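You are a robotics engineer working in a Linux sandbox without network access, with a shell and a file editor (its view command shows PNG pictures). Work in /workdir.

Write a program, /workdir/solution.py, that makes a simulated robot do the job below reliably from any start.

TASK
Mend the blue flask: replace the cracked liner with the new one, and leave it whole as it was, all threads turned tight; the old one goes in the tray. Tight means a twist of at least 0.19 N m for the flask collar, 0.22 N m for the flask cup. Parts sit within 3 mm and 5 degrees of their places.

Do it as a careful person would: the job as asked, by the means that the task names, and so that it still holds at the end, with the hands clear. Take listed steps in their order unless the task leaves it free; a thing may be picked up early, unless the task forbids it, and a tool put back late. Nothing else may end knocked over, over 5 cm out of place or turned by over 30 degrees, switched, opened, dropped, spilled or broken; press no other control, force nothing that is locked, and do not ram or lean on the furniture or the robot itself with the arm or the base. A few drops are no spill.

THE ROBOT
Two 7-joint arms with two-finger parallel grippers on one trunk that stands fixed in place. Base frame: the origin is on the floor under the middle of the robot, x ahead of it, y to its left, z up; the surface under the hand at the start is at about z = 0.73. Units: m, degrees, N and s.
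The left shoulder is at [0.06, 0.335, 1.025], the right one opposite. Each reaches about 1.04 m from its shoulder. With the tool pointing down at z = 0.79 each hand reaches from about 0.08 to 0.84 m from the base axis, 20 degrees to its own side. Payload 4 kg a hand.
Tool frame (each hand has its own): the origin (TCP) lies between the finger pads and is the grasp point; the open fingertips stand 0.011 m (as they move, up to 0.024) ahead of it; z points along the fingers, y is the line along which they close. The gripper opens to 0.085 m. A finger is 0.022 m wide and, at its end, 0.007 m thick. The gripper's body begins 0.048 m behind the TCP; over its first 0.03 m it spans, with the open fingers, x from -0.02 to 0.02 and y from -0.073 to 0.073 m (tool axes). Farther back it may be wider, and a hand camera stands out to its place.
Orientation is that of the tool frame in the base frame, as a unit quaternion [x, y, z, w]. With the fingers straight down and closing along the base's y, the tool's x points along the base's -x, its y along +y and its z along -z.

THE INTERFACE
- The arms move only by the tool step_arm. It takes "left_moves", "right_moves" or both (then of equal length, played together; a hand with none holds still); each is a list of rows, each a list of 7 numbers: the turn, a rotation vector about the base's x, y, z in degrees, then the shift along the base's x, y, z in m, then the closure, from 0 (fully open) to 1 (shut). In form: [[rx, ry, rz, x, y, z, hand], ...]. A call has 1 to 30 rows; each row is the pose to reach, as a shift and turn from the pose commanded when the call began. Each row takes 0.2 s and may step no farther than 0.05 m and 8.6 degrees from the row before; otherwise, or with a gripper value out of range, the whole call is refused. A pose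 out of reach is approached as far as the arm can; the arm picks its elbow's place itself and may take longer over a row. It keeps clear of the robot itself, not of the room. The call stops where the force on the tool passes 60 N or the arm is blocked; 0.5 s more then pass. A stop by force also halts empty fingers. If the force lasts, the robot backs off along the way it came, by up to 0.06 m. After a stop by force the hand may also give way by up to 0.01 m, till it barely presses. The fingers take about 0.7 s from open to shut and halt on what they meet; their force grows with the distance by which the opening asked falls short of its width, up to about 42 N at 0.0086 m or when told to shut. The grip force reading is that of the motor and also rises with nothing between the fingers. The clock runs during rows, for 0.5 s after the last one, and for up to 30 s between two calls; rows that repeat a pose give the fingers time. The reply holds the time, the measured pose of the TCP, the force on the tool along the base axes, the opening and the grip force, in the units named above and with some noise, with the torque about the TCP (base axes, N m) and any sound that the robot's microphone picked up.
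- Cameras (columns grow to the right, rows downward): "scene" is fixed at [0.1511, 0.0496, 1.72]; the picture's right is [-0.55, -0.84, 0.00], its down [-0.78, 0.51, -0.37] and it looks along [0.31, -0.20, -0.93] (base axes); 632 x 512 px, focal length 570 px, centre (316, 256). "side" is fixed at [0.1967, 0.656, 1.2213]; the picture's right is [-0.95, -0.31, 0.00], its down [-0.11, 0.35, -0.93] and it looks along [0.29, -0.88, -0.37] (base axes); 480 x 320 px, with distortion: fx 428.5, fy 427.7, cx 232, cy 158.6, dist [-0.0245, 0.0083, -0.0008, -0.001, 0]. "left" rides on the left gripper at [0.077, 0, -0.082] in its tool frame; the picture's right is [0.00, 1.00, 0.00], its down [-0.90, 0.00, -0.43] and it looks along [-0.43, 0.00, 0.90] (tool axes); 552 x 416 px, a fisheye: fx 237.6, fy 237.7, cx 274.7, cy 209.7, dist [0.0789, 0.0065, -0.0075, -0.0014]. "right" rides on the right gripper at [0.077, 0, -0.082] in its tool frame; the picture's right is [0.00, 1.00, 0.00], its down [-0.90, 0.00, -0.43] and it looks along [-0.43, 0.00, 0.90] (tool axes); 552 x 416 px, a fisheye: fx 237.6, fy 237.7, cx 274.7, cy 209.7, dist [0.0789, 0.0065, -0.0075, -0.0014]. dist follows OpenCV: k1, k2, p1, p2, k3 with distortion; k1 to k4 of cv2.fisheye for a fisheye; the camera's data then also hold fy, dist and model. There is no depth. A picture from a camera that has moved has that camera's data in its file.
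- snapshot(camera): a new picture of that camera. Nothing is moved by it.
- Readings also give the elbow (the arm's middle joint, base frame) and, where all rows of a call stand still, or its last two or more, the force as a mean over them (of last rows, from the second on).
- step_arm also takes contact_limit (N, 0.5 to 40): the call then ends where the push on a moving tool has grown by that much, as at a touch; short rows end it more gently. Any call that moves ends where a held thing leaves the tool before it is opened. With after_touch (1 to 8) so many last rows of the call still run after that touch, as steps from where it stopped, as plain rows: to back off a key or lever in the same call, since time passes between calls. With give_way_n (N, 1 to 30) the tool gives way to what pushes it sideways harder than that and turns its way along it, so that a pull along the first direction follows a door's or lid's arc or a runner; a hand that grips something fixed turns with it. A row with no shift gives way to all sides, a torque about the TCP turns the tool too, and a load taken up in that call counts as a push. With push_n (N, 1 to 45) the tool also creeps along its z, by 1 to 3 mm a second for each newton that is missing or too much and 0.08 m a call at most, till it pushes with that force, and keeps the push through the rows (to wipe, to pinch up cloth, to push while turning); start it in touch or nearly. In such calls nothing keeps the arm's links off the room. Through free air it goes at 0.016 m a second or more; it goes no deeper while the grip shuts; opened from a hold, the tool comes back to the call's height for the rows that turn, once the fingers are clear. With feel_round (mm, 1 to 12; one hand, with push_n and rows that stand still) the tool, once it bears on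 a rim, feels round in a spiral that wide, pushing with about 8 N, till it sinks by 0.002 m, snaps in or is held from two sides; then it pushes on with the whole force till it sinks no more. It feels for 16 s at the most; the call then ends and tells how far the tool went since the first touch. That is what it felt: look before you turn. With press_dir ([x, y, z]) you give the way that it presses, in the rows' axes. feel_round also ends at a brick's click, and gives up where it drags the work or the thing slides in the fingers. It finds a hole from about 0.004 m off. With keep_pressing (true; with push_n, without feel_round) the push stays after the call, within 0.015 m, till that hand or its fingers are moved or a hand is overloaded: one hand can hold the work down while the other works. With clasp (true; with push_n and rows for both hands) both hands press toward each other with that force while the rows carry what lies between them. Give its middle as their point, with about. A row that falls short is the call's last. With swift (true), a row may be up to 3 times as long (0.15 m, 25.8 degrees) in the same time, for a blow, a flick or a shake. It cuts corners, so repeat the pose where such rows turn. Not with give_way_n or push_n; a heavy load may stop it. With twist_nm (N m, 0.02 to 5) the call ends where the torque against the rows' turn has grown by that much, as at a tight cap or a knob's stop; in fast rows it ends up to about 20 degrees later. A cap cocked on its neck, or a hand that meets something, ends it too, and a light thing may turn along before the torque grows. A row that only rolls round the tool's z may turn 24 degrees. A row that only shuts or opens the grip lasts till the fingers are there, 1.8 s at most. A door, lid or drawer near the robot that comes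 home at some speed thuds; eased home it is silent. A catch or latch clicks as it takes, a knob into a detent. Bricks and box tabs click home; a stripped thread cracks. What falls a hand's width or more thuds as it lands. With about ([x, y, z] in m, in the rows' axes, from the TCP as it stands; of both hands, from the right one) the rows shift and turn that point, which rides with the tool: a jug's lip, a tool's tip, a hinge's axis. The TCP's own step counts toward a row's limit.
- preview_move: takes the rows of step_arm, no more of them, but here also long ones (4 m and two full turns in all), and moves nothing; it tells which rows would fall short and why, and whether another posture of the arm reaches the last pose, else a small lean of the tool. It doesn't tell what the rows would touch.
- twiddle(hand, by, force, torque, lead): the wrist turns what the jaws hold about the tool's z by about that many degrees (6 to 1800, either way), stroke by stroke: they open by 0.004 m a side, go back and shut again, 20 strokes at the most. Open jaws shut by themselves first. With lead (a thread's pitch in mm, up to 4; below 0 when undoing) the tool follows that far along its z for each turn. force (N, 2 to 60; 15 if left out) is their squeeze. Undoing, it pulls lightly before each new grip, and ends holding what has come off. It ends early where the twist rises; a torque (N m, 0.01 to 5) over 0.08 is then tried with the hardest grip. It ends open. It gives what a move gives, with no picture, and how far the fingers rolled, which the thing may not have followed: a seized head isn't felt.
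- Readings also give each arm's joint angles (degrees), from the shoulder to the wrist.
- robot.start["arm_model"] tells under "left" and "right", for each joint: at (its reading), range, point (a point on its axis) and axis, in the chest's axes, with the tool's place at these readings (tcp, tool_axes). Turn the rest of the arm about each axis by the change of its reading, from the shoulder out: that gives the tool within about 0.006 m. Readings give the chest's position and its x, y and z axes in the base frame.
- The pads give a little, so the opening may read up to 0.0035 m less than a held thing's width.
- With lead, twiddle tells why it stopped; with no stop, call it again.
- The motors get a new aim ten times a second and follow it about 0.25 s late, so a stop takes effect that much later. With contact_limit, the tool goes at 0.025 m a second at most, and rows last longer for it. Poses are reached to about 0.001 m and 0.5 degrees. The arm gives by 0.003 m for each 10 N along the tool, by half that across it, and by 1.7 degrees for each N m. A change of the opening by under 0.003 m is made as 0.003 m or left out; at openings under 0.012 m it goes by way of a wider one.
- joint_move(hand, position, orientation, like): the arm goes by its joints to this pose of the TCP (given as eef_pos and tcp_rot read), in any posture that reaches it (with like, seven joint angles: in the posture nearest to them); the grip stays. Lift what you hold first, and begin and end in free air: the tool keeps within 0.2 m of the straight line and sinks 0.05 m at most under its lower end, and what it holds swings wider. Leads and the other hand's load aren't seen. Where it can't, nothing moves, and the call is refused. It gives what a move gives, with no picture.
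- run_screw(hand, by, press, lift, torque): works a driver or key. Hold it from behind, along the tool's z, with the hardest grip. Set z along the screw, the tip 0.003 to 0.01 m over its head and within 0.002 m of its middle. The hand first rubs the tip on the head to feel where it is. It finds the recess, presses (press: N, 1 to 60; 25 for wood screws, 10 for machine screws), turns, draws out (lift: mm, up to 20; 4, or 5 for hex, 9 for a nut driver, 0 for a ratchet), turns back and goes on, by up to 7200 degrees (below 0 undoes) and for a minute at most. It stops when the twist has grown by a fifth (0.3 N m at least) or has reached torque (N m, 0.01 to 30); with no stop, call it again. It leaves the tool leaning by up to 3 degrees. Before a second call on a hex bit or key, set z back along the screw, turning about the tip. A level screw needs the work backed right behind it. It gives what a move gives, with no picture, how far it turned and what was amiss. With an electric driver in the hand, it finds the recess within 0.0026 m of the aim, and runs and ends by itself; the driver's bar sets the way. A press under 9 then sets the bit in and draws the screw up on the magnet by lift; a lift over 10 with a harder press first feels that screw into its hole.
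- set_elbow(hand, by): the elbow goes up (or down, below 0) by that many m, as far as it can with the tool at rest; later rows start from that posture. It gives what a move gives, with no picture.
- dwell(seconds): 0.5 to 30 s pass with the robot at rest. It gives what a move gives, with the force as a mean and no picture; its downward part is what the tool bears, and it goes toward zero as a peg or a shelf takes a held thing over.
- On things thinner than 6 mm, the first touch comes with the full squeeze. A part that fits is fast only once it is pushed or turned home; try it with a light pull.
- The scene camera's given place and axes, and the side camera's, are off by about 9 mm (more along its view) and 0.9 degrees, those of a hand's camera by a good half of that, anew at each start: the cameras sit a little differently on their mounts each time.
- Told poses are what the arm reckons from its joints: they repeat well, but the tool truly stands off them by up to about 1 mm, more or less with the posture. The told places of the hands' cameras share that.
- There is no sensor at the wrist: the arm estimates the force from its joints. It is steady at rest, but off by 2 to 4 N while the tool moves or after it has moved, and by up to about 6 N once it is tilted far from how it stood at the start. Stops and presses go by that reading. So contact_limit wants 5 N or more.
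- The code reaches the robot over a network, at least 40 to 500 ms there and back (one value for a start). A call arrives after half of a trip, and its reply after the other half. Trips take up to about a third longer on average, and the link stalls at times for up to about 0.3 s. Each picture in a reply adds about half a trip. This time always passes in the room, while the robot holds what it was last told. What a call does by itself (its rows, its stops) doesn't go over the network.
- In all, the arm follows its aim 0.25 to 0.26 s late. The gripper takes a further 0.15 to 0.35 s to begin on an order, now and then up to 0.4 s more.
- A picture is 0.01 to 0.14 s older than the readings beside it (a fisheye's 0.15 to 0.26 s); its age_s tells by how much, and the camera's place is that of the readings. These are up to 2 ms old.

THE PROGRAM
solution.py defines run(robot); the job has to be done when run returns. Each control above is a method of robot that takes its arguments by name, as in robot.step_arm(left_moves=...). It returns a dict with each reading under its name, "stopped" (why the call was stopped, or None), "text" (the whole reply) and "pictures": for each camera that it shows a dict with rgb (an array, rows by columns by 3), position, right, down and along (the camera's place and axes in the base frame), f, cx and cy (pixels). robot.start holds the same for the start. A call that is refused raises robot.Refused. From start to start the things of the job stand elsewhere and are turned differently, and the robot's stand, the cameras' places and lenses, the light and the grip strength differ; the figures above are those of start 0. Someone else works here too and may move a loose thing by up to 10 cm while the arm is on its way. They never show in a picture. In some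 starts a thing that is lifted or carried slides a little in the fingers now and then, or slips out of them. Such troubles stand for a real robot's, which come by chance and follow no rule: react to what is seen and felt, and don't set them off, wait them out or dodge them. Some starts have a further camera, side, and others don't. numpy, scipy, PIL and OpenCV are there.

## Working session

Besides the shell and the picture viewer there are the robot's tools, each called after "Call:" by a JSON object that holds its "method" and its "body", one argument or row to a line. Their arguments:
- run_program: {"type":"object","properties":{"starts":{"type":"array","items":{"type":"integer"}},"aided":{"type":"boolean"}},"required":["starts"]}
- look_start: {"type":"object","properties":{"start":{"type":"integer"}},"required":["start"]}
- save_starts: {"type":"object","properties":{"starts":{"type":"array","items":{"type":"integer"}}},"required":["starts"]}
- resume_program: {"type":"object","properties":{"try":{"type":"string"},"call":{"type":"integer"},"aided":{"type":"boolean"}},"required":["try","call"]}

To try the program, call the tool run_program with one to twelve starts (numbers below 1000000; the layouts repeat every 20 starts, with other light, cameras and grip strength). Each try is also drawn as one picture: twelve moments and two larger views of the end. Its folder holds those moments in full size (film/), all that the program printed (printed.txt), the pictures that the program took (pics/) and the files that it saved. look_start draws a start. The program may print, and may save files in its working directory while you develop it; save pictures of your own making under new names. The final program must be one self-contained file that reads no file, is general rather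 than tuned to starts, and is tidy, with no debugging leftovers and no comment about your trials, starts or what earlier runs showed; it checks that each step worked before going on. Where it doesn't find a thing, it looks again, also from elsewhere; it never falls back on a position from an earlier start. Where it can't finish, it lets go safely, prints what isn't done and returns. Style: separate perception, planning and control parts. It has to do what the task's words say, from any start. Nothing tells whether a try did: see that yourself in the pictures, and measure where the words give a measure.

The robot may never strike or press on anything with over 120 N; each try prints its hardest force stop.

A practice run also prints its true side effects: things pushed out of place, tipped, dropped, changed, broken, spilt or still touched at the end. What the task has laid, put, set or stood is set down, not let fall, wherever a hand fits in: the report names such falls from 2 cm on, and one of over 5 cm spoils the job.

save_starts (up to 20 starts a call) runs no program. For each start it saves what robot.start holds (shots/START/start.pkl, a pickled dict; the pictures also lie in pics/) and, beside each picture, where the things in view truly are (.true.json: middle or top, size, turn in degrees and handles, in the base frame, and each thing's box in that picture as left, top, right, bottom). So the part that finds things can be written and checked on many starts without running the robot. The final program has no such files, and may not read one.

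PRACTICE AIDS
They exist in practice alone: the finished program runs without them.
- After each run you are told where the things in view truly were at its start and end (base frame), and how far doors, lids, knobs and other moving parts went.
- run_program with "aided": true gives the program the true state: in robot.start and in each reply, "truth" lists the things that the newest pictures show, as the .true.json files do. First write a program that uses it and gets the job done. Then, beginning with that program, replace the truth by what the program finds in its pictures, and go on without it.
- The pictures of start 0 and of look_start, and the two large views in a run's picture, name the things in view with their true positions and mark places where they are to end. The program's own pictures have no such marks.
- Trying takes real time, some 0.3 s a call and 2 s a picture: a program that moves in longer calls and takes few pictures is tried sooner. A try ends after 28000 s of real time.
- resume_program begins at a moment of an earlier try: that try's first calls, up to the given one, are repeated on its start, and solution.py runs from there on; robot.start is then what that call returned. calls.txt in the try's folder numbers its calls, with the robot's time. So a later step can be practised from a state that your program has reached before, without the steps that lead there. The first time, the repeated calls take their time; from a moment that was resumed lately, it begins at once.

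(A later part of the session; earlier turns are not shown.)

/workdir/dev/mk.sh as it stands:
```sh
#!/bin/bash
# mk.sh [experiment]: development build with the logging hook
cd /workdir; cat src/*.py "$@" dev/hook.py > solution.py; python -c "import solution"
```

```bash
cd /workdir && cat src/e_control.py; cat dev/hook.py
```

```text
# ======================================================================================
# Control: the two hands
# ======================================================================================

class Trouble(Exception):
    """A step did not work; barred holds (arm, place) if that is because an arm did not get to a place."""

    def __init__(self, message, *barred):
        super().__init__(message)
        self.barred = barred


@dataclass
class Load:
    """A part in a hand, with its pose in the tool frame and a view of it in that pose."""
    part: Shape
    pose: Pose
    view: View = None

    @property
    def lean(self):
        """Of the hand, when the part is upright."""
        return np.degrees(np.arctan2(self.pose.axis[0], -self.pose.axis[2]))


class Rig:
    """The robot with its newest readings."""

    def __init__(self, robot):
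        self.robot, self.readings = robot, dict(robot.start)
        self.left, self.right = Hand(self, "left"), Hand(self, "right")

    def call(self, name, **arguments):
        try:
            reply = getattr(self.robot, name)(**arguments)
        except self.robot.Refused as refusal:
            raise Trouble(f"{name} was refused: {refusal}") from refusal
        self.readings.update(reply)
        return reply

    def move(self, goals, step=0.035, settle=False, **options):
        """Takes hands along straight lines to {hand: (position, orientation)}; tells whether it was stopped."""
        legs = {hand: hand.leg(*goal) for hand, goal in goals.items()}
        count = int(max(1, *(np.ceil(max(np.linalg.norm(shift) / step, (abs(spin) + np.linalg.norm(tilt)) / 8))
                             for shift, spin, tilt in legs.values())))
        shares, done = [*np.arange(1, count + 1) / count] + [1.0] * settle, 0.0
        for first in range(0, len(shares), 20):
            batch, rows = shares[first:first + 20], {}
            for hand, (shift, spin, tilt) in legs.items():
                turns = [Rotation.from_rotvec(share * spin * UP, degrees=True)
                         * Rotation.from_rotvec(share * tilt, degrees=True) for share in (done, *batch)]
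                rows[hand.name + "_moves"] = [
                    [*(turn * turns[0].inv()).as_rotvec(degrees=True), *(shift * (share - done)), hand.closure]
                    for share, turn in zip(batch, turns[1:])]
            if self.call("step_arm", **{key: np.array(r).tolist() for key, r in rows.items()}, **options)["stopped"]:
                return True
            done = batch[-1]
        return False


class Hand:
    """One arm with its gripper and camera."""

    def __init__(self, rig, name):
        self.rig, self.name, self.arm = rig, name, LEFT if name == "left" else RIGHT
        self.camera, self.closure, self.load = Camera(), 0.0, None

    def reading(self, key):
        return np.array(self.rig.readings[f"{self.name}_{key}"], float)

    @property
    def position(self):
        return self.reading("eef_pos")

    @property
    def orientation(self):
        return Rotation.from_quat(self.reading("tcp_rot")).as_matrix()

    @property
    def roll(self):
        return self.arm.roll(self.position, self.orientation)

    @property
    def points_down(self):
        return self.orientation[2, 2] < -0.5

    @property
    def gap(self):
        return float(self.reading("finger_gap"))

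    def look(self):
        return View(self.rig.call("snapshot", camera=self.name)["pictures"][self.name], self.camera, self.gap)

    # ---- the arm

    def leg(self, position, orientation):
        """Shift, turn about the vertical and remaining tilt to a pose; the wrist goes the way round that is open."""
        now, spin = self.orientation, 0.0
        if max(now[2, 2], orientation[2, 2]) < -0.7:
            wrist = -self.arm.side * self.reading("joint angles")[6]
            roll = wrist + wrap(self.arm.roll(self.position, now) - wrist)
            spin = (self.arm.roll(position, orientation) + self.arm.bearing(position)
                    - roll - self.arm.bearing(self.position))
        tilt = Rotation.from_matrix(rotation(-spin * UP) @ orientation @ now.T).as_rotvec(degrees=True)
        return position - self.position, spin, tilt

    def change_posture(self, position, orientation, joints):
        self.rig.call("joint_move", hand=self.name, position=[float(v) for v in position],
                      orientation=Rotation.from_matrix(orientation).as_quat().tolist(),
                      like=[float(v) for v in joints])

    def go(self, position, orientation=None, step=0.035):
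        """Moves through free air and checks that it arrives."""
        orientation = self.orientation if orientation is None else orientation
        stopped = self.rig.move({self: (position, orientation)}, step, settle=True)
        self.check_load()
        if stopped:
            raise Trouble(f"the {self.name} hand was stopped: {self.rig.readings['stopped']}", (self.arm, position))
        if np.linalg.norm(self.position - position) > 0.006:
            raise Trouble(f"the {self.name} hand fell short of a pose", (self.arm, position))

    def feel(self, shift, force, turn=0.0):
        """Moves slowly by a shift and a turn about the vertical, or till it touches something; tells whether it did."""
        goal = self.position + shift, rotation(turn * UP) @ self.orientation
        touched = self.rig.move({self: goal}, 0.004, contact_limit=force)
        self.check_load()
        return touched

    def feel_round(self, width):
        """Presses on and searches in a small spiral for the way down."""
        self.rows([(0, 0)] * 2, push_n=8, feel_round=1000 * width)

    def rows(self, rows, **options):
        """Plays rows of turn about the vertical and rise; tells whether it was stopped."""
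        moves = [[0.0, 0.0, float(turn), 0.0, 0.0, float(rise), self.closure] for turn, rise in rows]
        return bool(self.rig.call("step_arm", **{self.name + "_moves": moves}, **options)["stopped"])

    def turn(self, angle, pace, rise=0.0, **options):
        """Rolls about the vertical by pace degrees a row; tells whether it was stopped."""
        count = int(np.ceil(abs(angle) / pace))
        return self.rows(np.outer(np.arange(1, count + 1) / count, (angle, rise)), **options)

    def raise_elbow(self):
        """Brings the elbow back up, where it stays clear of what stands beside the robot."""
        highest = self.arm.elbow_and_wrist(self.position, self.orientation)
        if highest and np.linalg.norm(highest[0] - self.reading("elbow")) > 0.07:
            self.rig.call("set_elbow", hand=self.name, by=float(highest[0][2] - self.reading("elbow")[2]))

    # ---- the fingers and what they hold

    def set_gap(self, gap):
        closure = float(np.clip(1 - gap / FULL_GAP, 0.0, 1.0))
        if closure != self.closure:
            self.closure, self.load = closure, None
            self.rows([(0, 0)])

    def grip(self, part, foot):
        """Shuts the fingers, which centres it between them, on a part that stands upright at foot."""
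        self.set_gap(0.0)
        if not self.spans(part):
            raise Trouble(f"the {self.name} hand did not get hold of the {part.name}")
        pose = self.in_tool(Pose(foot, UP))
        self.load = Load(part, Pose(pose.foot * (1, 0, 1), pose.axis))

    def spans(self, part):
        return -0.005 < self.gap - part.width < 0.003

    def check_load(self):
        if self.load and not self.spans(self.load.part):
            part, self.load = self.load.part, None
            raise Trouble(f"the {part.name} has slipped out of the {self.name} hand")

    def in_tool(self, pose):
        return Pose((pose.foot - self.position) @ self.orientation, pose.axis @ self.orientation)

    def in_base(self, pose):
        return Pose(self.position + self.orientation @ pose.foot, self.orientation @ pose.axis)

    @property
    def load_pose(self):
        return self.in_base(self.load.pose)

    def note_load(self):
        """Notes how the camera shows the freshly gripped part, so that a later slide can be told."""
        self.load.view = self.look()
        say('note', self.load.part.name, 0)

    def follow_load(self, view):
        """Corrects the held part's pose if it has slid between the fingers; gives how far it sank and turned."""
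        load, hinge = self.load, self.orientation[:, 1]
        sunk, turned = find_slide(load.part, self.load_pose, load.view, view, self.position, hinge)
        turned *= abs(turned) > (4 if load.part.height > 0.05 else 7)
        if sunk or turned:
            load.pose, load.view = self.in_tool(self.load_pose.moved(-sunk * UP, turned * hinge, self.position)), view
        return sunk, turned

    def bring(self, foot, orientation, step=0.025):
        """Moves so that the foot of the held part comes to a place."""
        self.go(foot - orientation @ self.load.pose.foot, orientation, step)

    def lower(self, floor):
        """Lowers the held part till it bears on something; gives how far its foot then is over a floor."""
        for _ in range(2):
            self.feel((floor - 0.012 - self.load_pose.foot[2]) * UP, 6.0)
            if self.load_pose.foot[2] < floor + 0.003:
                break
        return self.load_pose.foot[2] - floor


# ---- development only: logs every call and reply
import json as _json
class _Spy:
    def __init__(s, r):
        s._r = r; s.start = r.start; s.Refused = r.Refused; s._f = open('calls.jsonl', 'w'); s._n = 0
        s._log('start', {}, r.start)
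    def _plain(s, v):
        if isinstance(v, dict): return {k: s._plain(x) for k, x in v.items() if k not in ('rgb', 'box')}
        if isinstance(v, (list, tuple)): return [s._plain(x) for x in v]
        if isinstance(v, np.ndarray): return v.tolist()
        if isinstance(v, np.generic): return v.item()
        return v
    def _log(s, name, k, r):
        import sys
        stack = []; f = sys._getframe(2)
        while f and f.f_code.co_name != 'run': stack.append(f.f_code.co_name); f = f.f_back
        s._f.write(_json.dumps({'n': s._n, 'call': name, 'stack': stack[::-1], 'args': s._plain(k), 'reply': s._plain(r)}) + '\n'); s._f.flush()
    def say(s, *a):
        s._f.write(_json.dumps({'n': s._n, 'call': 'say', 'text': ' '.join(str(v) for v in a)}) + '\n'); s._f.flush()
    def __getattr__(s, name):
        f = getattr(s._r, name)
        def call(**k):
            s._n += 1
            try: r = f(**k)
            except s._r.Refused as e:
                s.say('REFUSED', name, e); raise
            s._log(name, k, r); return r
        return call
_run = run
def run(robot):
    global say
    np.set_printoptions(precision=4, suppress=True, linewidth=200)
    spy = _Spy(robot); say = spy.say
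    _run(spy)
```

```bash
cd /workdir && sed -n 1,270p src/f_job.py
```

```text
# ======================================================================================
# The job
# ======================================================================================

ATTEMPTS = 12
STROKE = 210.0              # of the wrist when it turns a thread
TIGHT, FIRM = 0.45, 0.75    # N m, with a wide margin over what either thread needs


class Job:
    """Works step by step from what is known of the scene; after a trouble it clears its hands and looks anew."""

    def __init__(self, robot):
        self.rig = Rig(robot)
        self.left, self.right = self.rig.left, self.rig.right
        self.scene = None
        self.home = None            # where the flask belongs
        self.secured = 0            # how many parts of the assembly are checked to be in place
        self.stowed = False         # whether the old liner is checked to be in the tray

    # ---- looking

    def tour(self, attempt):
        """Pictures of the table from many sides, taken with both hands."""
        hands, views = (self.left, self.right), []
        for hand in hands:
            position, roll = hand.position + 0.02 * UP, -100 * hand.arm.side
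            hand.change_posture(position, hand.arm.down(position, roll), hand.arm.upright_joints(position, roll))
        for poses in zip(*(hand.arm.survey_poses(attempt) for hand in hands)):
            self.rig.move(dict(zip(hands, poses)), settle=True)
            views += [hand.look() for hand in hands]
        self.rig.move({hand: hand.arm.rest_pose() for hand in hands})
        return views

    def survey(self, attempt):
        views = self.tour(attempt)
        if self.scene is None:
            for hand in (self.left, self.right):
                hand.camera.wood = learn_wood([view for view in views if view.camera is hand.camera])
            table, patches = calibrate(views)
            say('cal', table, self.left.camera.mount, self.left.camera.wood, self.right.camera.mount, self.right.camera.wood)
            if patches < 200:
                raise Trouble("the table top is not seen well enough")
            scene = read_scene(views, table, [OLD_LINER, COLLAR, STOPPER, CUP], {})
        else:
            scene = read_scene(views, self.scene.table, self.scene.fitted, self.scene.loose)
        if scene is None:
            raise Trouble("the flask or the tray is not found")
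        scene.barred = self.scene.barred if self.scene else ()
        self.scene, self.stowed = scene, False
        say('scene', [p.name for p in scene.fitted], scene.flask.xy, {p.name: q.xy for p, q in scene.loose.items()})

    def watch(self, views):
        """Follows the things that have been moved, as far as the views show them; tells whether any was."""
        scene = self.scene
        tray = find_tray(views, scene.table, scene.tray)
        moved, scene.tray = tray is not scene.tray, tray
        for part, known in list(scene.loose.items()):
            pose = track(part, views, known, partial(scene.vacant, part))
            if pose and np.linalg.norm(pose.xy - known.xy) > 0.01:
                scene.loose[part], moved = pose, True
                say('MOVED', part.name, known.xy, pose.xy)
        if scene.hold is None:
            pose = track(flask_shape(scene.fitted), views, scene.flask, None)
            if pose and np.linalg.norm(pose.xy - scene.flask.xy) > 0.01:
                say('MOVED flask', scene.flask.xy, pose.xy)
                scene.flask, moved = pose, True
        return moved

    def fly(self, hand, position, orientation):
        """Takes an empty hand up, over to a place and down to it."""
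        height = max(self.scene.table + TRAVEL_HEIGHT, position[2])
        if np.linalg.norm(hand.position[:2] - position[:2]) > 0.015:
            if hand.position[2] < height - 0.01:
                hand.go(at(hand.position, height))
            hand.raise_elbow()
            hand.go(at(position, height), orientation)
        if np.linalg.norm(hand.position - position) > 0.003 or abs(hand.orientation - orientation).max() > 0.02:
            hand.go(position, orientation, 0.02)

    def check_hold(self):
        """Makes sure that the flask still stands upright in the left hand; gives that hand's view."""
        view = self.left.look()
        if self.left.follow_load(view)[1]:
            raise Trouble("the flask has moved in the left hand")
        return view

    def measure_flask(self):
        """Finds the held flask's axis from two opposite sides, which cancels and corrects the camera's error."""
        scene, hand, views = self.scene, self.right, []
        shape = flask_shape(scene.fitted)
        above = at(scene.flask.xy, scene.table + TRAVEL_HEIGHT - 0.01)
        for roll in (90, -90):
            self.fly(hand, above, RIGHT.down(above, roll))
            views.append(hand.look())
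        side_view = self.check_hold()
        first, second = (fit(shape, [view], scene.flask, 0.006) for view in views)
        say('flask', [p.name for p in scene.fitted], first.xy, second.xy, round(first.quality, 2), round(second.quality, 2))
        if min(first.quality, second.quality) < SEEN or np.linalg.norm(first.xy - second.xy) > 0.008:
            raise Trouble("the flask does not look as it should")
        scene.flask = Pose((first.foot + second.foot) / 2, UP)
        views[0].trim(scene.flask.foot - first.foot)
        views[1].place(hand.camera.mount)
        if not scene.fitted:
            side_view.trim(scene.flask.foot - fit(CASING, [side_view], scene.flask, 0.005, 0.004).foot)
        self.watch(views)

    def lift_of(self, part):
        """How far over its place the holding hand's camera shows a threaded part; endless if it does not show it."""
        view, seat = self.left.look(), self.scene.flask.foot + part.seat * UP
        poses = [fit(part, [view], Pose(seat + lift * UP, UP), 0.004, 0.003) for lift in np.arange(0, 0.017, 0.004)]
        pose = max(poses, key=lambda pose: pose.quality)
        say('height', part.name, pose.foot - seat, round(pose.quality, 2))
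        return pose.foot[2] - seat[2] if pose.quality > 0.3 else np.inf

    def locate(self, hand, part):
        """Finds a loose part from high up and confirms it from just above; gives the orientation for the grip."""
        scene = self.scene
        if part not in scene.loose:
            raise Trouble(f"the {part.name} is not found")
        hand.set_gap(open_gap(part))
        for close in (False, True) * 4:
            known = scene.loose[part]
            plan = plan_grip(scene, hand.arm, part, known.foot)
            if plan is None:
                raise Trouble(f"the {part.name} cannot be gripped where it stands")
            orientation = plan[1]
            hover = known.foot[2] + part.height + 0.03 if close else scene.table + TRAVEL_HEIGHT
            self.fly(hand, at(grip_position(part, known.foot, orientation), hover), orientation)
            pose = track(part, [hand.look()], known, partial(scene.vacant, part))
            say('locate', part.name, close, pose and (pose.xy - known.xy, round(pose.quality, 2)))
            if pose and (not close or np.linalg.norm(pose.xy - known.xy) < 0.006):
                scene.loose[part] = Pose(scene.ground(pose.xy), UP)
                if close:
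                    return orientation
            elif not close:
                break
        raise Trouble(f"the {part.name} does not keep its place")

    # ---- moving parts

    def close_on(self, hand, part, foot, orientation):
        """Comes down over a part with open fingers and grips it."""
        position = grip_position(part, foot, orientation)
        hand.set_gap(open_gap(part))
        hand.go(at(position, foot[2] + part.height + 0.03), orientation, 0.02)
        if hand.feel(position - hand.position, 9.0):
            raise Trouble(f"the fingers met something on the way to the {part.name}")
        hand.grip(part, foot)

    def pick_up(self, hand, part):
        orientation = self.locate(hand, part)
        self.close_on(hand, part, self.scene.loose[part].foot, orientation)
        del self.scene.loose[part]
        hand.note_load()

    def carry(self, hand, xy, orientation, height):
        """Lifts the held part till its foot is at least at a height, and takes it over a place."""
        start = hand.load_pose
        route = plan_route(self.scene, hand.arm, hand.load.part, start.xy, xy, height)
        if route is None:
            raise Trouble(f"there is no free way for the {hand.load.part.name}")
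        waypoints, z = route
        step = 0.01 if z < self.scene.table + 0.05 else 0.025
        hand.bring(at(start.xy, z), hand.orientation, 0.02)
        hand.raise_elbow()
        for point in waypoints[:-1]:
            hand.bring(at(point, z), hand.arm.down(point, hand.roll, hand.load.lean), step)
        hand.bring(at(xy, z), orientation, step)

    def let_go(self, hand):
        if hand.load:
            hand.set_gap(open_gap(hand.load.part))
        hand.go(at(hand.position, max(self.scene.table + TRAVEL_HEIGHT, hand.position[2] + 0.04)))

    def set_down(self, hand, wish=None):
        """Carries the held part to a place that is seen to be free, the wished one if it is, and stands it there."""
        scene, part = self.scene, hand.load.part
        height = scene.over_flask if wish is None else scene.clearing_height(part)
        for _ in range(5):
            plan = plan_set_down(scene, hand.arm, hand.load, wish)
            if plan is None:
                raise Trouble(f"there is no room to set the {part.name} down")
            foot, orientation = plan
            self.carry(hand, foot[:2], orientation, height)
            view = hand.look()
            if self.watch([view]):
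                wish = None
            elif not hand.follow_load(view)[1]:
                break
        else:
            raise Trouble("things do not keep their places")
        if hand.load_pose.foot[2] > foot[2] + 0.05:
            hand.bring(foot + 0.04 * UP, orientation, 0.02)
        above = hand.lower(foot[2])
        say('down', part.name, hand.load_pose.foot - foot)
        if above > 0.026:
            raise Trouble(f"something is in the way of the {part.name}", (hand.arm, foot))
        scene.loose[part] = Pose(at(hand.load_pose.xy, foot[2]), UP)
        self.let_go(hand)

    # ---- holding the flask

    def take_hold(self):
        scene, left = self.scene, self.left
        plan = plan_work(scene)
        if plan is None:
            raise Trouble("there is no room to hold the flask")
        hold, moves = plan
        say('hold', hold, [(part.name, arm.side, place) for part, arm, place in moves])
        for part, arm, place in moves:
            hand = left if arm is LEFT else self.right
            self.pick_up(hand, part)
            self.set_down(hand, place)
            hand.go(*arm.rest_pose())
            hand.set_gap(FULL_GAP)
        if not hold_fits(scene, hold, 0.0):
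            raise Trouble("something stands in the way of the hold")
        start = scene.flask.xy
        self.reach_for_flask(hold)
        if self.home is None:
            self.home = start
        if hold.lift:
            self.shift_flask(hold)

    def reach_for_flask(self, hold):
        """Brings the left hand beside the flask and, if nothing has been moved meanwhile, grips it."""
        scene, left = self.scene, self.left
        if left.points_down:
            left.change_posture(*SIDEWAYS_REST, SIDEWAYS_JOINTS)
        position, orientation = scene.hold_pose(scene.flask.xy, hold.azimuth, STANDOFF)
        left.go(at(position, scene.table + TRAVEL_HEIGHT), orientation)
        if self.watch([self.right.look(), left.look()]):
            raise Trouble("something has been moved")
        scene.hold = hold
        self.grasp_flask((STANDOFF, STANDOFF / 2))

    def grasp_flask(self, stations):
        """Looks at the flask from stations on the way in, and closes the left hand round it."""
        scene, left, views = self.scene, self.left, []
        for back in stations:
            left.go(*scene.hold_pose(scene.flask.xy, scene.hold.azimuth, back), step=0.025)
            views.append(left.look())
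            pose = fit(flask_shape(scene.fitted), views, scene.flask, 0.005 if back else 0.012)
            say('side', pose.foot - scene.flask.foot, round(pose.quality, 2))
            if pose.quality < SEEN:
                raise Trouble("the flask is not where it was")
            scene.flask = pose
        if left.feel(scene.hold_pose(scene.flask.xy, scene.hold.azimuth)[0] - left.position, 9.0):
            raise Trouble("the fingers met something on the way to the flask")
        left.grip(BARREL, scene.flask.foot)
        left.note_load()

    def shift_flask(self, way):
        """Carries the flask to a spot, lets it find its feet and grips it anew."""
        scene, left = self.scene, self.left
        for xy in (scene.flask.xy, way.spot):
            left.bring(at(xy, scene.table + way.lift), left.orientation, 0.015)
        left.lower(scene.table)
        say('shift', left.load_pose.foot[2] - scene.table)
        scene.flask = Pose(at(left.load_pose.xy, scene.table), UP)
        left.set_gap(FULL_GAP)
        self.grasp_flask((0.0,))

    def release_flask(self):
        """Opens the left hand, draws it back from the flask and raises it."""
        scene, left = self.scene, self.left
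        if left.load and left.load_pose.foot[2] > scene.table + 0.005:
```

```bash
cd /workdir && sed -n 271,520p src/f_job.py
```

```text
            left.lower(scene.table)
            scene.flask = Pose(at(left.load_pose.xy, scene.table), UP)
        left.set_gap(FULL_GAP)
        ahead = at(heading(scene.hold.azimuth), 0.0)
        back = np.clip(STANDOFF - (scene.flask.foot - left.position) @ ahead, 0.0, STANDOFF)
        left.go(left.position - back * ahead, step=0.02)
        scene.hold = None
        left.go(at(left.position, scene.table + TRAVEL_HEIGHT))

    def put_flask_back(self):
        """Brings the flask back to its place if it was shifted, with another hold if need be, and lets go of it."""
        scene = self.scene
        self.right.go(*RIGHT.rest_pose())
        if np.linalg.norm(scene.flask.xy - self.home) > 0.02:
            way = plan_return(scene, self.home)
            say('return', way, scene.hold)
            if way is None:
                print("The flask stays where it was worked on: the way back to its place is not free.")
            else:
                if scene.hold and scene.hold.azimuth != way.azimuth:
                    self.release_flask()
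                if scene.hold is None:
                    self.reach_for_flask(way)
                self.shift_flask(way)
        if scene.hold:
            self.release_flask()
        self.home = None

    # ---- threads

    def regrip(self, part, undone, roll):
        """Opens, rolls the wrist and takes a threaded part again; undone is how far it stands from tight."""
        hand = self.right
        foot = self.scene.flask.foot + (part.seat + np.clip(part.pitch * undone / 360, 0, part.thread)) * UP
        hand.set_gap(open_gap(part))
        if hand.orientation[2, 2] < -0.999 and abs(roll - hand.roll) > 30:
            hand.turn(roll - hand.roll, 18)
        hand.go(foot + part.grip_height * UP, RIGHT.down(foot, roll))
        hand.grip(part, foot)

    def unscrew(self, part, start):
        """Turns a part, which is undone by some angle at the start, stroke by stroke till a light pull frees it."""
        for undone in start + STROKE * np.arange(8):
            at_end = undone >= part.turns
            if at_end and self.pull_free():
                return
            if undone > start:
                self.regrip(part, undone, -STROKE / 2)
            if at_end:      # one that only rests on its thread will not turn back before it has been turned on a little
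                self.right.turn(-30, 7.2, push_n=5, twist_nm=0.32)
            if self.right.turn(STROKE, 7.5, part.pitch * STROKE / 360):
                raise Trouble(f"the {part.name} does not turn")
        raise Trouble(f"the {part.name} does not come off")

    def twist(self, samples):
        """The torque between the two hands about the vertical, as both feel it."""
        total = 0.0
        for sample in range(samples):
            if sample:
                self.rig.call("dwell", seconds=0.5)
            total += self.right.reading("ft_torque")[2] - self.left.reading("ft_torque")[2]
        return total / (2 * samples)

    def tighten(self, slack, undone):
        """Turns on in small steps; tells whether it is tight, which takes a firmer twist short of the thread's end."""
        start = self.right.roll
        for _ in range(14):
            self.right.turn(-1.5, 1.5)
            say('tight', round(self.right.roll, 1), round(self.twist(1) - slack, 2))
            needed = TIGHT if start - self.right.roll > undone + 5 else FIRM
            if self.twist(1) - slack > needed and self.twist(4) - slack > TIGHT:
                return True
        return False

    def screw_on(self, part):
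        hand, undone = self.right, part.turns
        self.regrip(part, undone, STROKE / 2)
        slack = self.twist(4)
        for _ in range(16):
            if hand.roll < 20 - STROKE / 2:
                self.regrip(part, undone, STROKE / 2)
            start, room = hand.roll, hand.roll + STROKE / 2
            angle, pace = (undone - 40, 7.2) if undone > 60 else (75, 2.5)
            stopped = hand.turn(-min(angle, room), pace, push_n=5, twist_nm=0.32)
            say('screw', part.name, stopped, round(undone - start + hand.roll), hand.position, round(slack, 2))
            if stopped and self.tighten(slack, undone - start + hand.roll):
                say('TIGHT at', round(undone - start + hand.roll))
                return
            undone -= start - hand.roll
        raise Trouble(f"the {part.name} does not get tight")

    # ---- taking apart and putting together

    def pull_free(self):
        """Tries the gripped part with two light pulls; tells whether it came off, and eases back if it did not."""
        left, right, part = self.left, self.right, self.right.load.part
        before = {hand: (hand.position, hand.orientation) for hand in (left, right)}
        apart = right.position[2] - left.position[2]
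        right.note_load()
        self.scene.fitted.remove(part)
        for _ in range(2):
            right.feel(0.012 * UP, 15.0, 20 * (part is CUP))
            say('pull', part.name, round(right.position[2] - left.position[2] - apart, 4), right.reading('wrist_force'))
            if right.position[2] - left.position[2] > apart + 0.008:
                if left.load_pose.foot[2] > self.scene.table + 0.003:
                    left.go(*before[left], 0.004)
                return True
        self.scene.fitted.append(part)
        self.rig.move(before, 0.004, settle=True)
        return False

    def take_off(self, part):
        scene, hand = self.scene, self.right
        self.measure_flask()
        loose = part.pitch > 0 and self.lift_of(part) > 0.0035
        foot = scene.flask.foot + (part.seat + loose * part.thread) * UP
        self.close_on(hand, part, foot, RIGHT.down(foot, -STROKE / 2 if part.pitch else -90))
        if part.pitch:
            self.unscrew(part, loose * part.turns)
        elif not self.pull_free():
            raise Trouble(f"the {part.name} is stuck")
        if part is CUP:     # it fits closely over the collar, and is kept turning so that it does not catch there
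            hand.feel(0.04 * UP, 15.0, -0.6 * hand.roll)
        self.set_down(hand)

    def seat(self, part):
        """Lowers the held part into its place, feeling for the way in where it catches on a rim."""
        hand = self.right
        for attempt in range(3):
            if attempt:
                hand.feel_round(0.002 + 0.002 * attempt)
            above = hand.lower(self.scene.table + part.seat + part.thread)
            say('seat', part.name, round(above, 4), hand.load_pose.xy - self.scene.flask.xy)
            if above < (0.003 if part.pitch else 0.011):
                return
            if part.pitch and above < 0.02 and self.lift_of(part) < part.thread + 0.0025:
                return
        raise Trouble(f"the {part.name} does not go into its place")

    def put_on(self, part):
        scene, hand = self.scene, self.right
        self.measure_flask()
        self.pick_up(hand, part)
        if not -2 < hand.load.lean < (26 if part is NEW_LINER else 2):
            self.set_down(hand)
            return
        orientation = RIGHT.down(scene.flask.xy, STROKE / 2 if part.pitch else 0, hand.load.lean)
        self.carry(hand, scene.flask.xy, orientation, scene.over_flask)
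        sunk, turned = hand.follow_load(hand.look())
        if turned or sunk > 0.008:
            self.set_down(hand)
            return
        self.check_hold()
        self.seat(part)
        scene.fitted.append(part)
        if part.pitch:
            self.screw_on(part)
        self.let_go(hand)
        if part.pitch and self.lift_of(part) > 0.0025:
            raise Trouble(f"the {part.name} has not gone all the way down")
        self.secured += 1

    def stow_old_liner(self):
        """Sees that the old liner stands in the tray, and takes it there if it does not."""
        scene, hand = self.scene, self.right
        self.locate(hand, OLD_LINER)
        self.watch([hand.look()])
        self.stowed = scene.tray.outside(scene.loose[OLD_LINER].xy) < -0.02
        if self.stowed:
            self.let_go(hand)
        else:
            self.pick_up(hand, OLD_LINER)
            self.set_down(hand)

    # ---- the whole

    def next_step(self):
        """What is to be done next; None once the job is done."""
        scene, whole = self.scene, self.secured == len(ASSEMBLY)
        if OLD_LINER in scene.loose and not scene.in_tray(scene.loose[OLD_LINER].xy):
            return self.stow_old_liner
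        if whole and not self.stowed:
            return self.stow_old_liner
        if whole:
            return None if self.home is None else self.put_flask_back
        if scene.hold is None:
            return self.take_hold
        if len(scene.fitted) > self.secured:
            return partial(self.take_off, scene.fitted[-1])
        return partial(self.put_on, ASSEMBLY[self.secured])

    def clear_hands(self):
        """Stands down what is carried, lets go of the flask and brings both hands up to rest."""
        scene = self.scene
        for hand in (self.right, self.left):
            if hand.closure == 1.0 and not hand.load:
                hand.set_gap(min(hand.gap + 0.02, FULL_GAP))
        for hand in (self.right, self.left):
            if hand.points_down:
                if hand.load and hand.load.part not in scene.fitted:
                    self.set_down(hand)
                self.let_go(hand)
                hand.go(*hand.arm.rest_pose())
                hand.set_gap(FULL_GAP)
            else:
                if scene.hold:
                    self.release_flask()
                hand.go(*SIDEWAYS_REST)

    def give_up(self):
        """Lets go of everything as gently as it can, and tells what is not done."""
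        scene = self.scene
        for hand in (self.right, self.left) if scene else ():
            with suppress(Trouble):
                if hand.points_down and hand.load and hand.load.part not in scene.fitted:
                    hand.lower(scene.table)
                    self.let_go(hand)
        with suppress(Trouble):
            if scene:
                self.clear_hands()
        for part in ASSEMBLY[self.secured:]:
            print(f"Not done: the {part.name} is not known to be in place on the flask.")
        if not self.stowed:
            print("Not done: the cracked liner is not known to be in the tray.")

    def mend(self):
        for attempt in range(ATTEMPTS):
            try:
                if self.scene:
                    self.clear_hands()
                self.survey(attempt)
                for _ in range(30):
                    step = self.next_step()
                    if step is None:
                        print("Done: the flask is mended and the cracked liner is in the tray.")
                        return
                    step()
            except Trouble as trouble:
                print(f"Trouble: {trouble}.")
                if self.scene:
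                    self.scene.barred += trouble.barred
                say('TROUBLE', trouble)
            except (IndexError, ValueError) as error:
                print(f"Trouble: no sense can be made of what is seen ({error}).")
                say('TROUBLE CRASH', error)
        self.give_up()


def run(robot):
    Job(robot).mend()
```

```bash
cd /workdir && cat dev/replay.py; echo ------; cat dev/show.py; echo ------; cat dev/mont.py; echo -----; head -5 runs/039_start1007/calls.txt | cut -c1-220; ls runs/039_start1007/pics | wc -l; ls runs/039_start1007/pics | grep png | tr '\n' ' '; df -h /workdir | tail -1
```

```text
# replay.py run [from]: feeds a recorded try's replies to the current sources till the calls differ
exec(open('/workdir/dev/lib.py').read())
np.set_printoptions(precision=4)
class End(BaseException): pass
class Fake:
    class Refused(Exception): pass
    def __init__(s,L): s.L=[c for c in L if c['call']!='say']; s.start=s.L[0]['reply']; s.n=0
    def __getattr__(s,name):
        def call(**k):
            s.n+=1
            if s.n>=len(s.L) or s.L[s.n]['call']!=name or set(k)!=set(s.L[s.n]['args']):
                raise End(f'{s.n}: {name} {list(k)}')
            return s.L[s.n]['reply']
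        return call
if __name__=='__main__':
    d=glob.glob('/workdir/runs/*'+sys.argv[1]+'*')[-1]; F=Fake(load_run(d)); first=int(sys.argv[2]) if len(sys.argv)>2 else 0
    say=lambda *a: F.n>=first and print(F.n,*[str(x).replace('np.float64','')[:200] for x in a])
    try: run(F)
    except End as e: print('diverged at',e)
------
import sys,json,glob,re,numpy as np
np.set_printoptions(precision=4,suppress=True,linewidth=200)
# show.py run [from_call] [to_call] [flags: c calls, t truth]
d=glob.glob('/workdir/runs/*'+sys.argv[1]+'*')[-1] if not sys.argv[1].startswith('/') else sys.argv[1]
a=int(sys.argv[2]) if len(sys.argv)>2 else 0; b=int(sys.argv[3]) if len(sys.argv)>3 else 10**6; fl=sys.argv[4] if len(sys.argv)>4 else ''
last={}; t=0
for l in open(d+'/calls.jsonl'):
    c=json.loads(l)
    if c['call']!='say': t=c['reply'].get('time_s',t)
    ch=[]
    if c['call']!='say':
        for x in c['reply'].get('truth') or []:
            if 'centre' in x and re.search('flask|liner|tray',x['name']):
                v=(*x['centre'],x.get('tilt',0),x.get('yaw',0)); o=last.get(x['name'])
                if o is None or np.abs(np.array(v[:3])-o[:3]).max()>0.0015 or abs(v[3]-o[3])>1 or ('y' in fl and abs(v[4]-o[4])>2):
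                    ch.append(f"{x['name'].replace('flask ','')} {v[:3]} t{v[3]} y{v[4]:.0f}"); last[x['name']]=v
    if not a<=c['n']<=b: continue
    if c['call']=='say': print(c['n'],f'{t:.0f}s',c['text'].replace('np.float64','').replace('np.float32','')[:230]); continue
    r=c['reply']
    if ch and 't' in fl: print(c['n'],'   T',*ch,sep=' | ')
    if 'c' in fl and c['call'] not in('snapshot','start'):
        h='left' if 'left_moves' in c['args'] and 'right_moves' not in c['args'] or c['args'].get('hand')=='left' else 'right'
        print(c['n'],f'{t:.0f}s','/'.join(c['stack'][-4:-1]),h[0],r[h+'_eef_pos'],'F',r[h+'_wrist_force'],'gap',r[h+'_finger_gap'],(r['stopped'] or '')[:70],r.get('sound') or r.get('sounds') or '')
    elif r.get('stopped') and 's' in fl: print(c['n'],'STOP',r['stopped'][:100])
------
# mont.py PREFIX: the left camera just before the cup goes on, and after it is tight
import sys,cv2,glob,numpy as np,json
tiles=[]
for d in sorted(glob.glob('runs/'+sys.argv[1]+'*')):
    f=sorted(glob.glob(d+'/pics/*left.png'),key=lambda x:int(x.split('/')[-1].split('_')[0]))
    def dark(x):
        im=cv2.imread(x).astype(float).mean(2); return im[135:190,250:300].mean()/np.percentile(im[:300,120:430],90)
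    k=max(i for i,x in enumerate(f) if dark(x)<0.45 and json.load(open(x[:-3]+'json'))['position'][2]<0.92)
    t=np.hstack([cv2.imread(x)[0:330,175:375] for x in (f[k],f[k+1])])
    tiles.append(cv2.putText(cv2.resize(t,None,fx=.8,fy=.8,interpolation=cv2.INTER_AREA),d.split('start')[-1],(4,20),0,.7,(0,255,0),2))
tiles+= [0*tiles[0]]*(-len(tiles)%4)
cv2.imwrite('tmp/m.png',np.vstack([np.hstack(tiles[i:i+4]) for i in range(0,len(tiles),4)]))
-----
1 3.7 s joint_move
2 6.7 s joint_move
3 9.4 s step_arm
4 9.6 s snapshot
5 10.0 s snapshot
198
000_left.png 000_right.png 000_scene.png 000_side.png 005_left.png 006_right.png 009_left.png 010_right.png 012_left.png 013_right.png 016_left.png 017_right.png 019_left.png 020_right.png 026_left.png 028_left.png 033_left.png 037_left.png 048_right.png 049_left.png 052_left.png 054_left.png 058_left.png 062_right.png 066_right.png 067_left.png 068_left.png 089_right.png 096_right.png 104_right.png 108_right.png 109_left.png 115_right.png 120_right.png 129_right.png 132_right.png 133_left.png 134_left.png 160_right.png 165_right.png 170_right.png 173_right.png 176_right.png 180_right.png 183_right.png 186_right.png 190_right.png 193_right.png 196_right.png 199_right.png 203_right.png 206_right.png 209_right.png 212_right.png 216_right.png 219_right.png 222_right.png 225_right.png 228_right.png 232_right.png 235_right.png 238_right.png 241_right.png 245_right.png 248_right.png 251_right.png 254_right.png 257_right.png 261_right.png 264_right.png 267_right.png 270_right.png 273_right.png 277_right.png 280_right.png 283_right.png 286_right.png 289_right.png 293_right.png 296_right.png 300_right.png 303_right.png 306_right.png 309_right.png 313_right.png 316_right.png 319_right.png 322_right.png 325_right.png 329_right.png 332_right.png 335_right.png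 338_right.png 341_right.png 344_right.png 348_right.png 351_right.png 354_right.png 357_right.png /dev/vda        252G  6.9G   75G   9% /
```

```bash
cd /workdir && sed -n 115,150p runs/039_start1007/calls.txt | cut -c1-200; echo; cat dev/x_trouble.py; cat dev/log.txt | tail -20 | cut -c1-250
```

```text
115 231.1 s step_arm
116 232.2 s step_arm
117 234.1 s step_arm
118 240.4 s step_arm
119 241.7 s step_arm
120 245.7 s step_arm
121 246.8 s step_arm
122 248.8 s step_arm
123 255.2 s step_arm
124 256.7 s step_arm
125 260.9 s step_arm
126 262.0 s step_arm
127 264.0 s step_arm
128 270.3 s step_arm
129 270.5 s snapshot
130 272.2 s step_arm
131 273.7 s step_arm
132 275.5 s set_elbow
133 279.8 s step_arm
134 280.1 s snapshot
135 281.8 s step_arm
136 283.7 s set_elbow
137 287.4 s step_arm
138 287.6 s snapshot
139 289.4 s step_arm
140 293.1 s step_arm
141 293.3 s snapshot
142 295.0 s step_arm
143 298.8 s step_arm
144 299.0 s snapshot
145 300.7 s step_arm
146 304.4 s step_arm
147 304.6 s snapshot
148 306.3 s step_arm
149 310.0 s step_arm
150 310.2 s snapshot



# ---- development only: forced troubles
import sys as _sys
_SETS = [
    [('take_off/set_down/carry', 'cup', 2, 'raise'), ('take_off/unscrew/turn', 'collar', 2, 'raise'), ('put_on/measure_flask', None, 2, 'raise'),
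     ('screw_on/turn', 'collar', 2, 'raise'), ('put_on/seat', 'cup', 1, 'raise')],
    [('take_hold/set_down/carry', 'new liner', 2, 'raise'), ('take_hold/shift_flask/bring', None, 1, 'raise'), ('take_off/set_down/carry', 'cracked liner', 2, 'raise'),
     ('put_on/carry', 'new liner', 2, 'raise'), ('put_on/let_go', None, 4, 'raise'), ('put_flask_back/shift_flask/bring', None, 2, 'raise')],
    [('take_off/pull_free', 'stopper', 2, 'drop'), ('take_off/pull_free', 'cracked liner', 2, 'drop'), ('unscrew/pull_free', 'cup', 2, 'drop'),
     ('unscrew/pull_free', 'collar', 2, 'drop'), ('put_on/pick_up/note_load', 'collar', 1, 'liftdrop'), ('put_on/pick_up/note_load', 'new liner', 1, 'liftdrop')],
]
_call = Rig.call
_state = {}
def _forced(self, name, **k):
    reply = _call(self, name, **k)
    if 'set' not in _state:
        _state['set'] = [list(t) for t in _SETS[_CHOOSE(self.robot.start)]]; say('FORCED SET', _state['set'])
    stack = []; f = _sys._getframe(1)
    while f and f.f_code.co_name != 'run': stack.append(f.f_code.co_name); f = f.f_back
    stack = '/'.join(stack[::-1])
    for t in _state['set']:
        hands = [h for h in (self.right, self.left) if h.load and h.load.part.name == t[1]]
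        if t[2] > 0 and t[0] in stack and (t[1] is None or hands) and 'clear_hands' not in stack:
            t[2] -= 1
            if t[2] == 0:
                say('FORCED', t, stack)
                if t[3] == 'raise': raise Trouble('forced')
                h = hands[0]
                if t[3] == 'liftdrop': _call(self, 'step_arm', **{h.name + '_moves': [[0, 0, 0, 0, 0, 0.02, 1.0]]})
                _call(self, 'step_arm', **{h.name + '_moves': [[0, 0, 0, 0, 0, 0, 0.0]]})
                _call(self, 'step_arm', **{h.name + '_moves': [[0, 0, 0, 0, 0, 0.04, 0.0], [0, 0, 0, 0, 0, 0.07, 0.0]]})
                _call(self, 'step_arm', **{h.name + '_moves': [[0, 0, 0, 0, 0, 0, 1.0]]})
                if name == 'snapshot': h.check_load()
    return reply
Rig.call = _forced
def _CHOOSE(start):
    c = [t['centre'] for t in start['truth'] if t['name'] == 'flask casing'][0]
    spread = np.hypot(c[0] - 0.06, c[1] + 0.335)
    return 1 if spread > 0.615 else 0 if int(abs(start['right_eef_pos'][0]) * 1e4) % 2 else 2
```

```bash
cd /workdir && cp -r src tmp/src_v7 && bash dev/mk.sh && echo built && python - <<'E'
import cv2,numpy as np
d='/workdir/runs/039_start1007/pics/'
ims=[cv2.imread(d+f) for f in ('160_right.png','165_right.png','170_right.png','173_right.png')]
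cv2.imwrite('/workdir/tmp/m.png',np.vstack([np.hstack(ims[:2]),np.hstack(ims[2:])]))
E
```

```text
built
```

View /workdir/tmp/m.png

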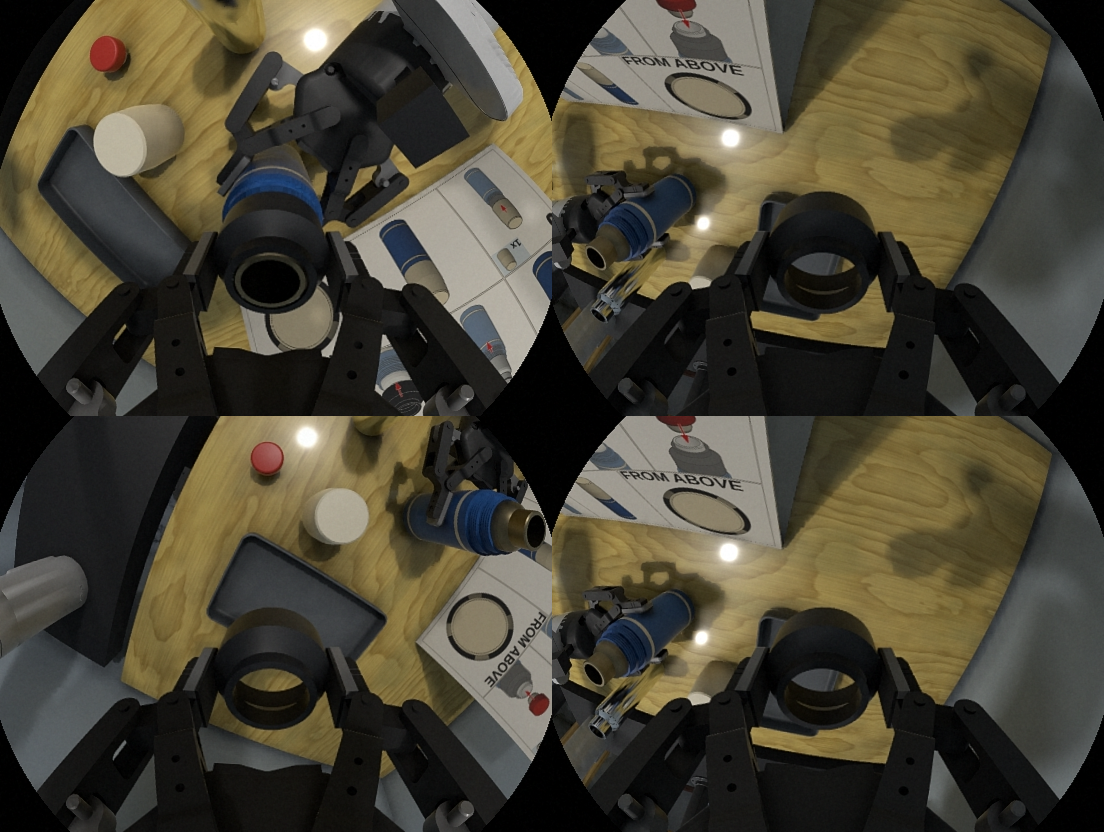

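Call:
{"method": "run_program", "body": {
  "starts": [1000,1007],
  "aided": true
}}

```text
start 1000: the program ran to its end; ended at 598 s after 322 calls; force stops 0; side effects: none; picture: runs/040_start1000/film.png
truly, at the start (base frame, m): flask casing middle [0.593, -0.05, 0.805], turned -63.0 degrees; new liner middle [0.469, 0.129, 0.817], turned -103.0 degrees; flask cup middle [0.593, -0.05, 0.896], turned -63.0 degrees; tray top [0.515, -0.29, 0.734], turned -90.0 degrees; tray middle [0.515, -0.29, 0.745], turned -90.0 degrees
truly, at the end (base frame, m): flask casing middle [0.592, -0.049, 0.805], turned -64.0 degrees; new liner middle [0.592, -0.049, 0.825], turned -124.0 degrees; flask cup middle [0.592, -0.049, 0.896], turned 25.0 degrees; cracked liner middle [0.517, -0.291, 0.821], turned 6.0 degrees; lemon box middle [0.565, 0.305, 0.739], turned -4.0 degrees; tray middle [0.515, -0.29, 0.745], turned -90.0 degrees; leaflet middle [0.787, -0.216, 0.863], turned -88.0 degrees; lime box middle [0.585, 0.385, 0.739], turned 3.0 degrees
truly, parts that move: teal mailer right inner wall turns from 90 (shut) to 0 (open) degrees: -0 at the start, -0 to -0 on the way, -0 at the end; teal mailer right wall top turns from 90 (shut) to 0 (open) degrees: -0 at the start, -0 to -0 on the way, -0 at the end; teal mailer right outer wall turns from 90 (shut) to 0 (open) degrees: -0 at the start, -0 to -0 on the way, -0 at the end; teal mailer right front ear turns from 90 (shut) to 0 (open) degrees: -0 at the start, -0 to -0 on the way, -0 at the end; teal mailer right back ear turns from 90 (shut) to 0 (open) degrees: 0 at the start, 0 to 0 on the way, 0 at the end; teal mailer right lid wing turns from 90 (shut) to 0 (open) degrees: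 0 at the start, 0 to 0 on the way, 0 at the end
Done: the flask is mended and the cracked liner is in the tray.

start 1007: the program ran to its end; ended at 593 s after 326 calls; force stops 0; side effects: none; picture: runs/040_start1007/film.png
truly, at the start (base frame, m): flask casing middle [0.494, 0.02, 0.805], turned -11.0 degrees; new liner middle [0.4, 0.175, 0.817], turned -158.0 degrees; flask cup middle [0.494, 0.02, 0.896], turned -11.0 degrees; tray top [0.415, -0.19, 0.734], turned -90.0 degrees; tray middle [0.415, -0.19, 0.745], turned -90.0 degrees
truly, at the end (base frame, m): flask casing middle [0.495, 0.021, 0.805], turned -13.0 degrees; new liner middle [0.359, 0.082, 0.817], turned -173.0 degrees; flask stopper middle [0.279, -0.039, 0.745], turned 62.0 degrees; flask collar middle [0.561, -0.1, 0.748], turned 7.0 degrees; flask cup middle [0.38, -0.06, 0.77], turned -176.0 degrees; cracked liner middle [0.494, 0.021, 0.825], turned -10.0 degrees; tray top [0.415, -0.19, 0.734], turned -90.0 degrees; tray middle [0.415, -0.19, 0.745], turned -90.0 degrees; lemon box middle [0.465, 0.405, 0.739], turned -4.0 degrees; leaflet middle [0.716, 0.073, 0.863], turned -91.0 degrees
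truly, parts that move: teal mailer right inner wall turns from 90 (shut) to 0 (open) degrees: -0 at the start, -0 to -0 on the way, -0 at the end; teal mailer right wall top turns from 90 (shut) to 0 (open) degrees: -0 at the start, -0 to -0 on the way, -0 at the end; teal mailer right outer wall turns from 90 (shut) to 0 (open) degrees: -0 at the start, -0 to -0 on the way, -0 at the end; teal mailer right back ear turns from 90 (shut) to 0 (open) degrees: 0 at the start, 0 to 0 on the way, 0 at the end
Trouble: things do not keep their places.
Trouble: things do not keep their places.
Trouble: things do not keep their places.
Trouble: things do not keep their places.
Trouble: things do not keep their places.
Trouble: things do not keep their places.
Trouble: things do not keep their places.
Trouble: things do not keep their places.
Trouble: things do not keep their places.
Trouble: things do not keep their places.
Trouble: things do not keep their places.
Trouble: things do not keep their places.
Not done: the new liner is not known to be in place on the flask.
Not done: the collar is not known to be in place on the flask.
Not done: the stopper is not known to be in place on the flask.
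Not done: the cup is not known to be in place on the flask.
Not done: the cracked liner is not known to be in the tray.
```

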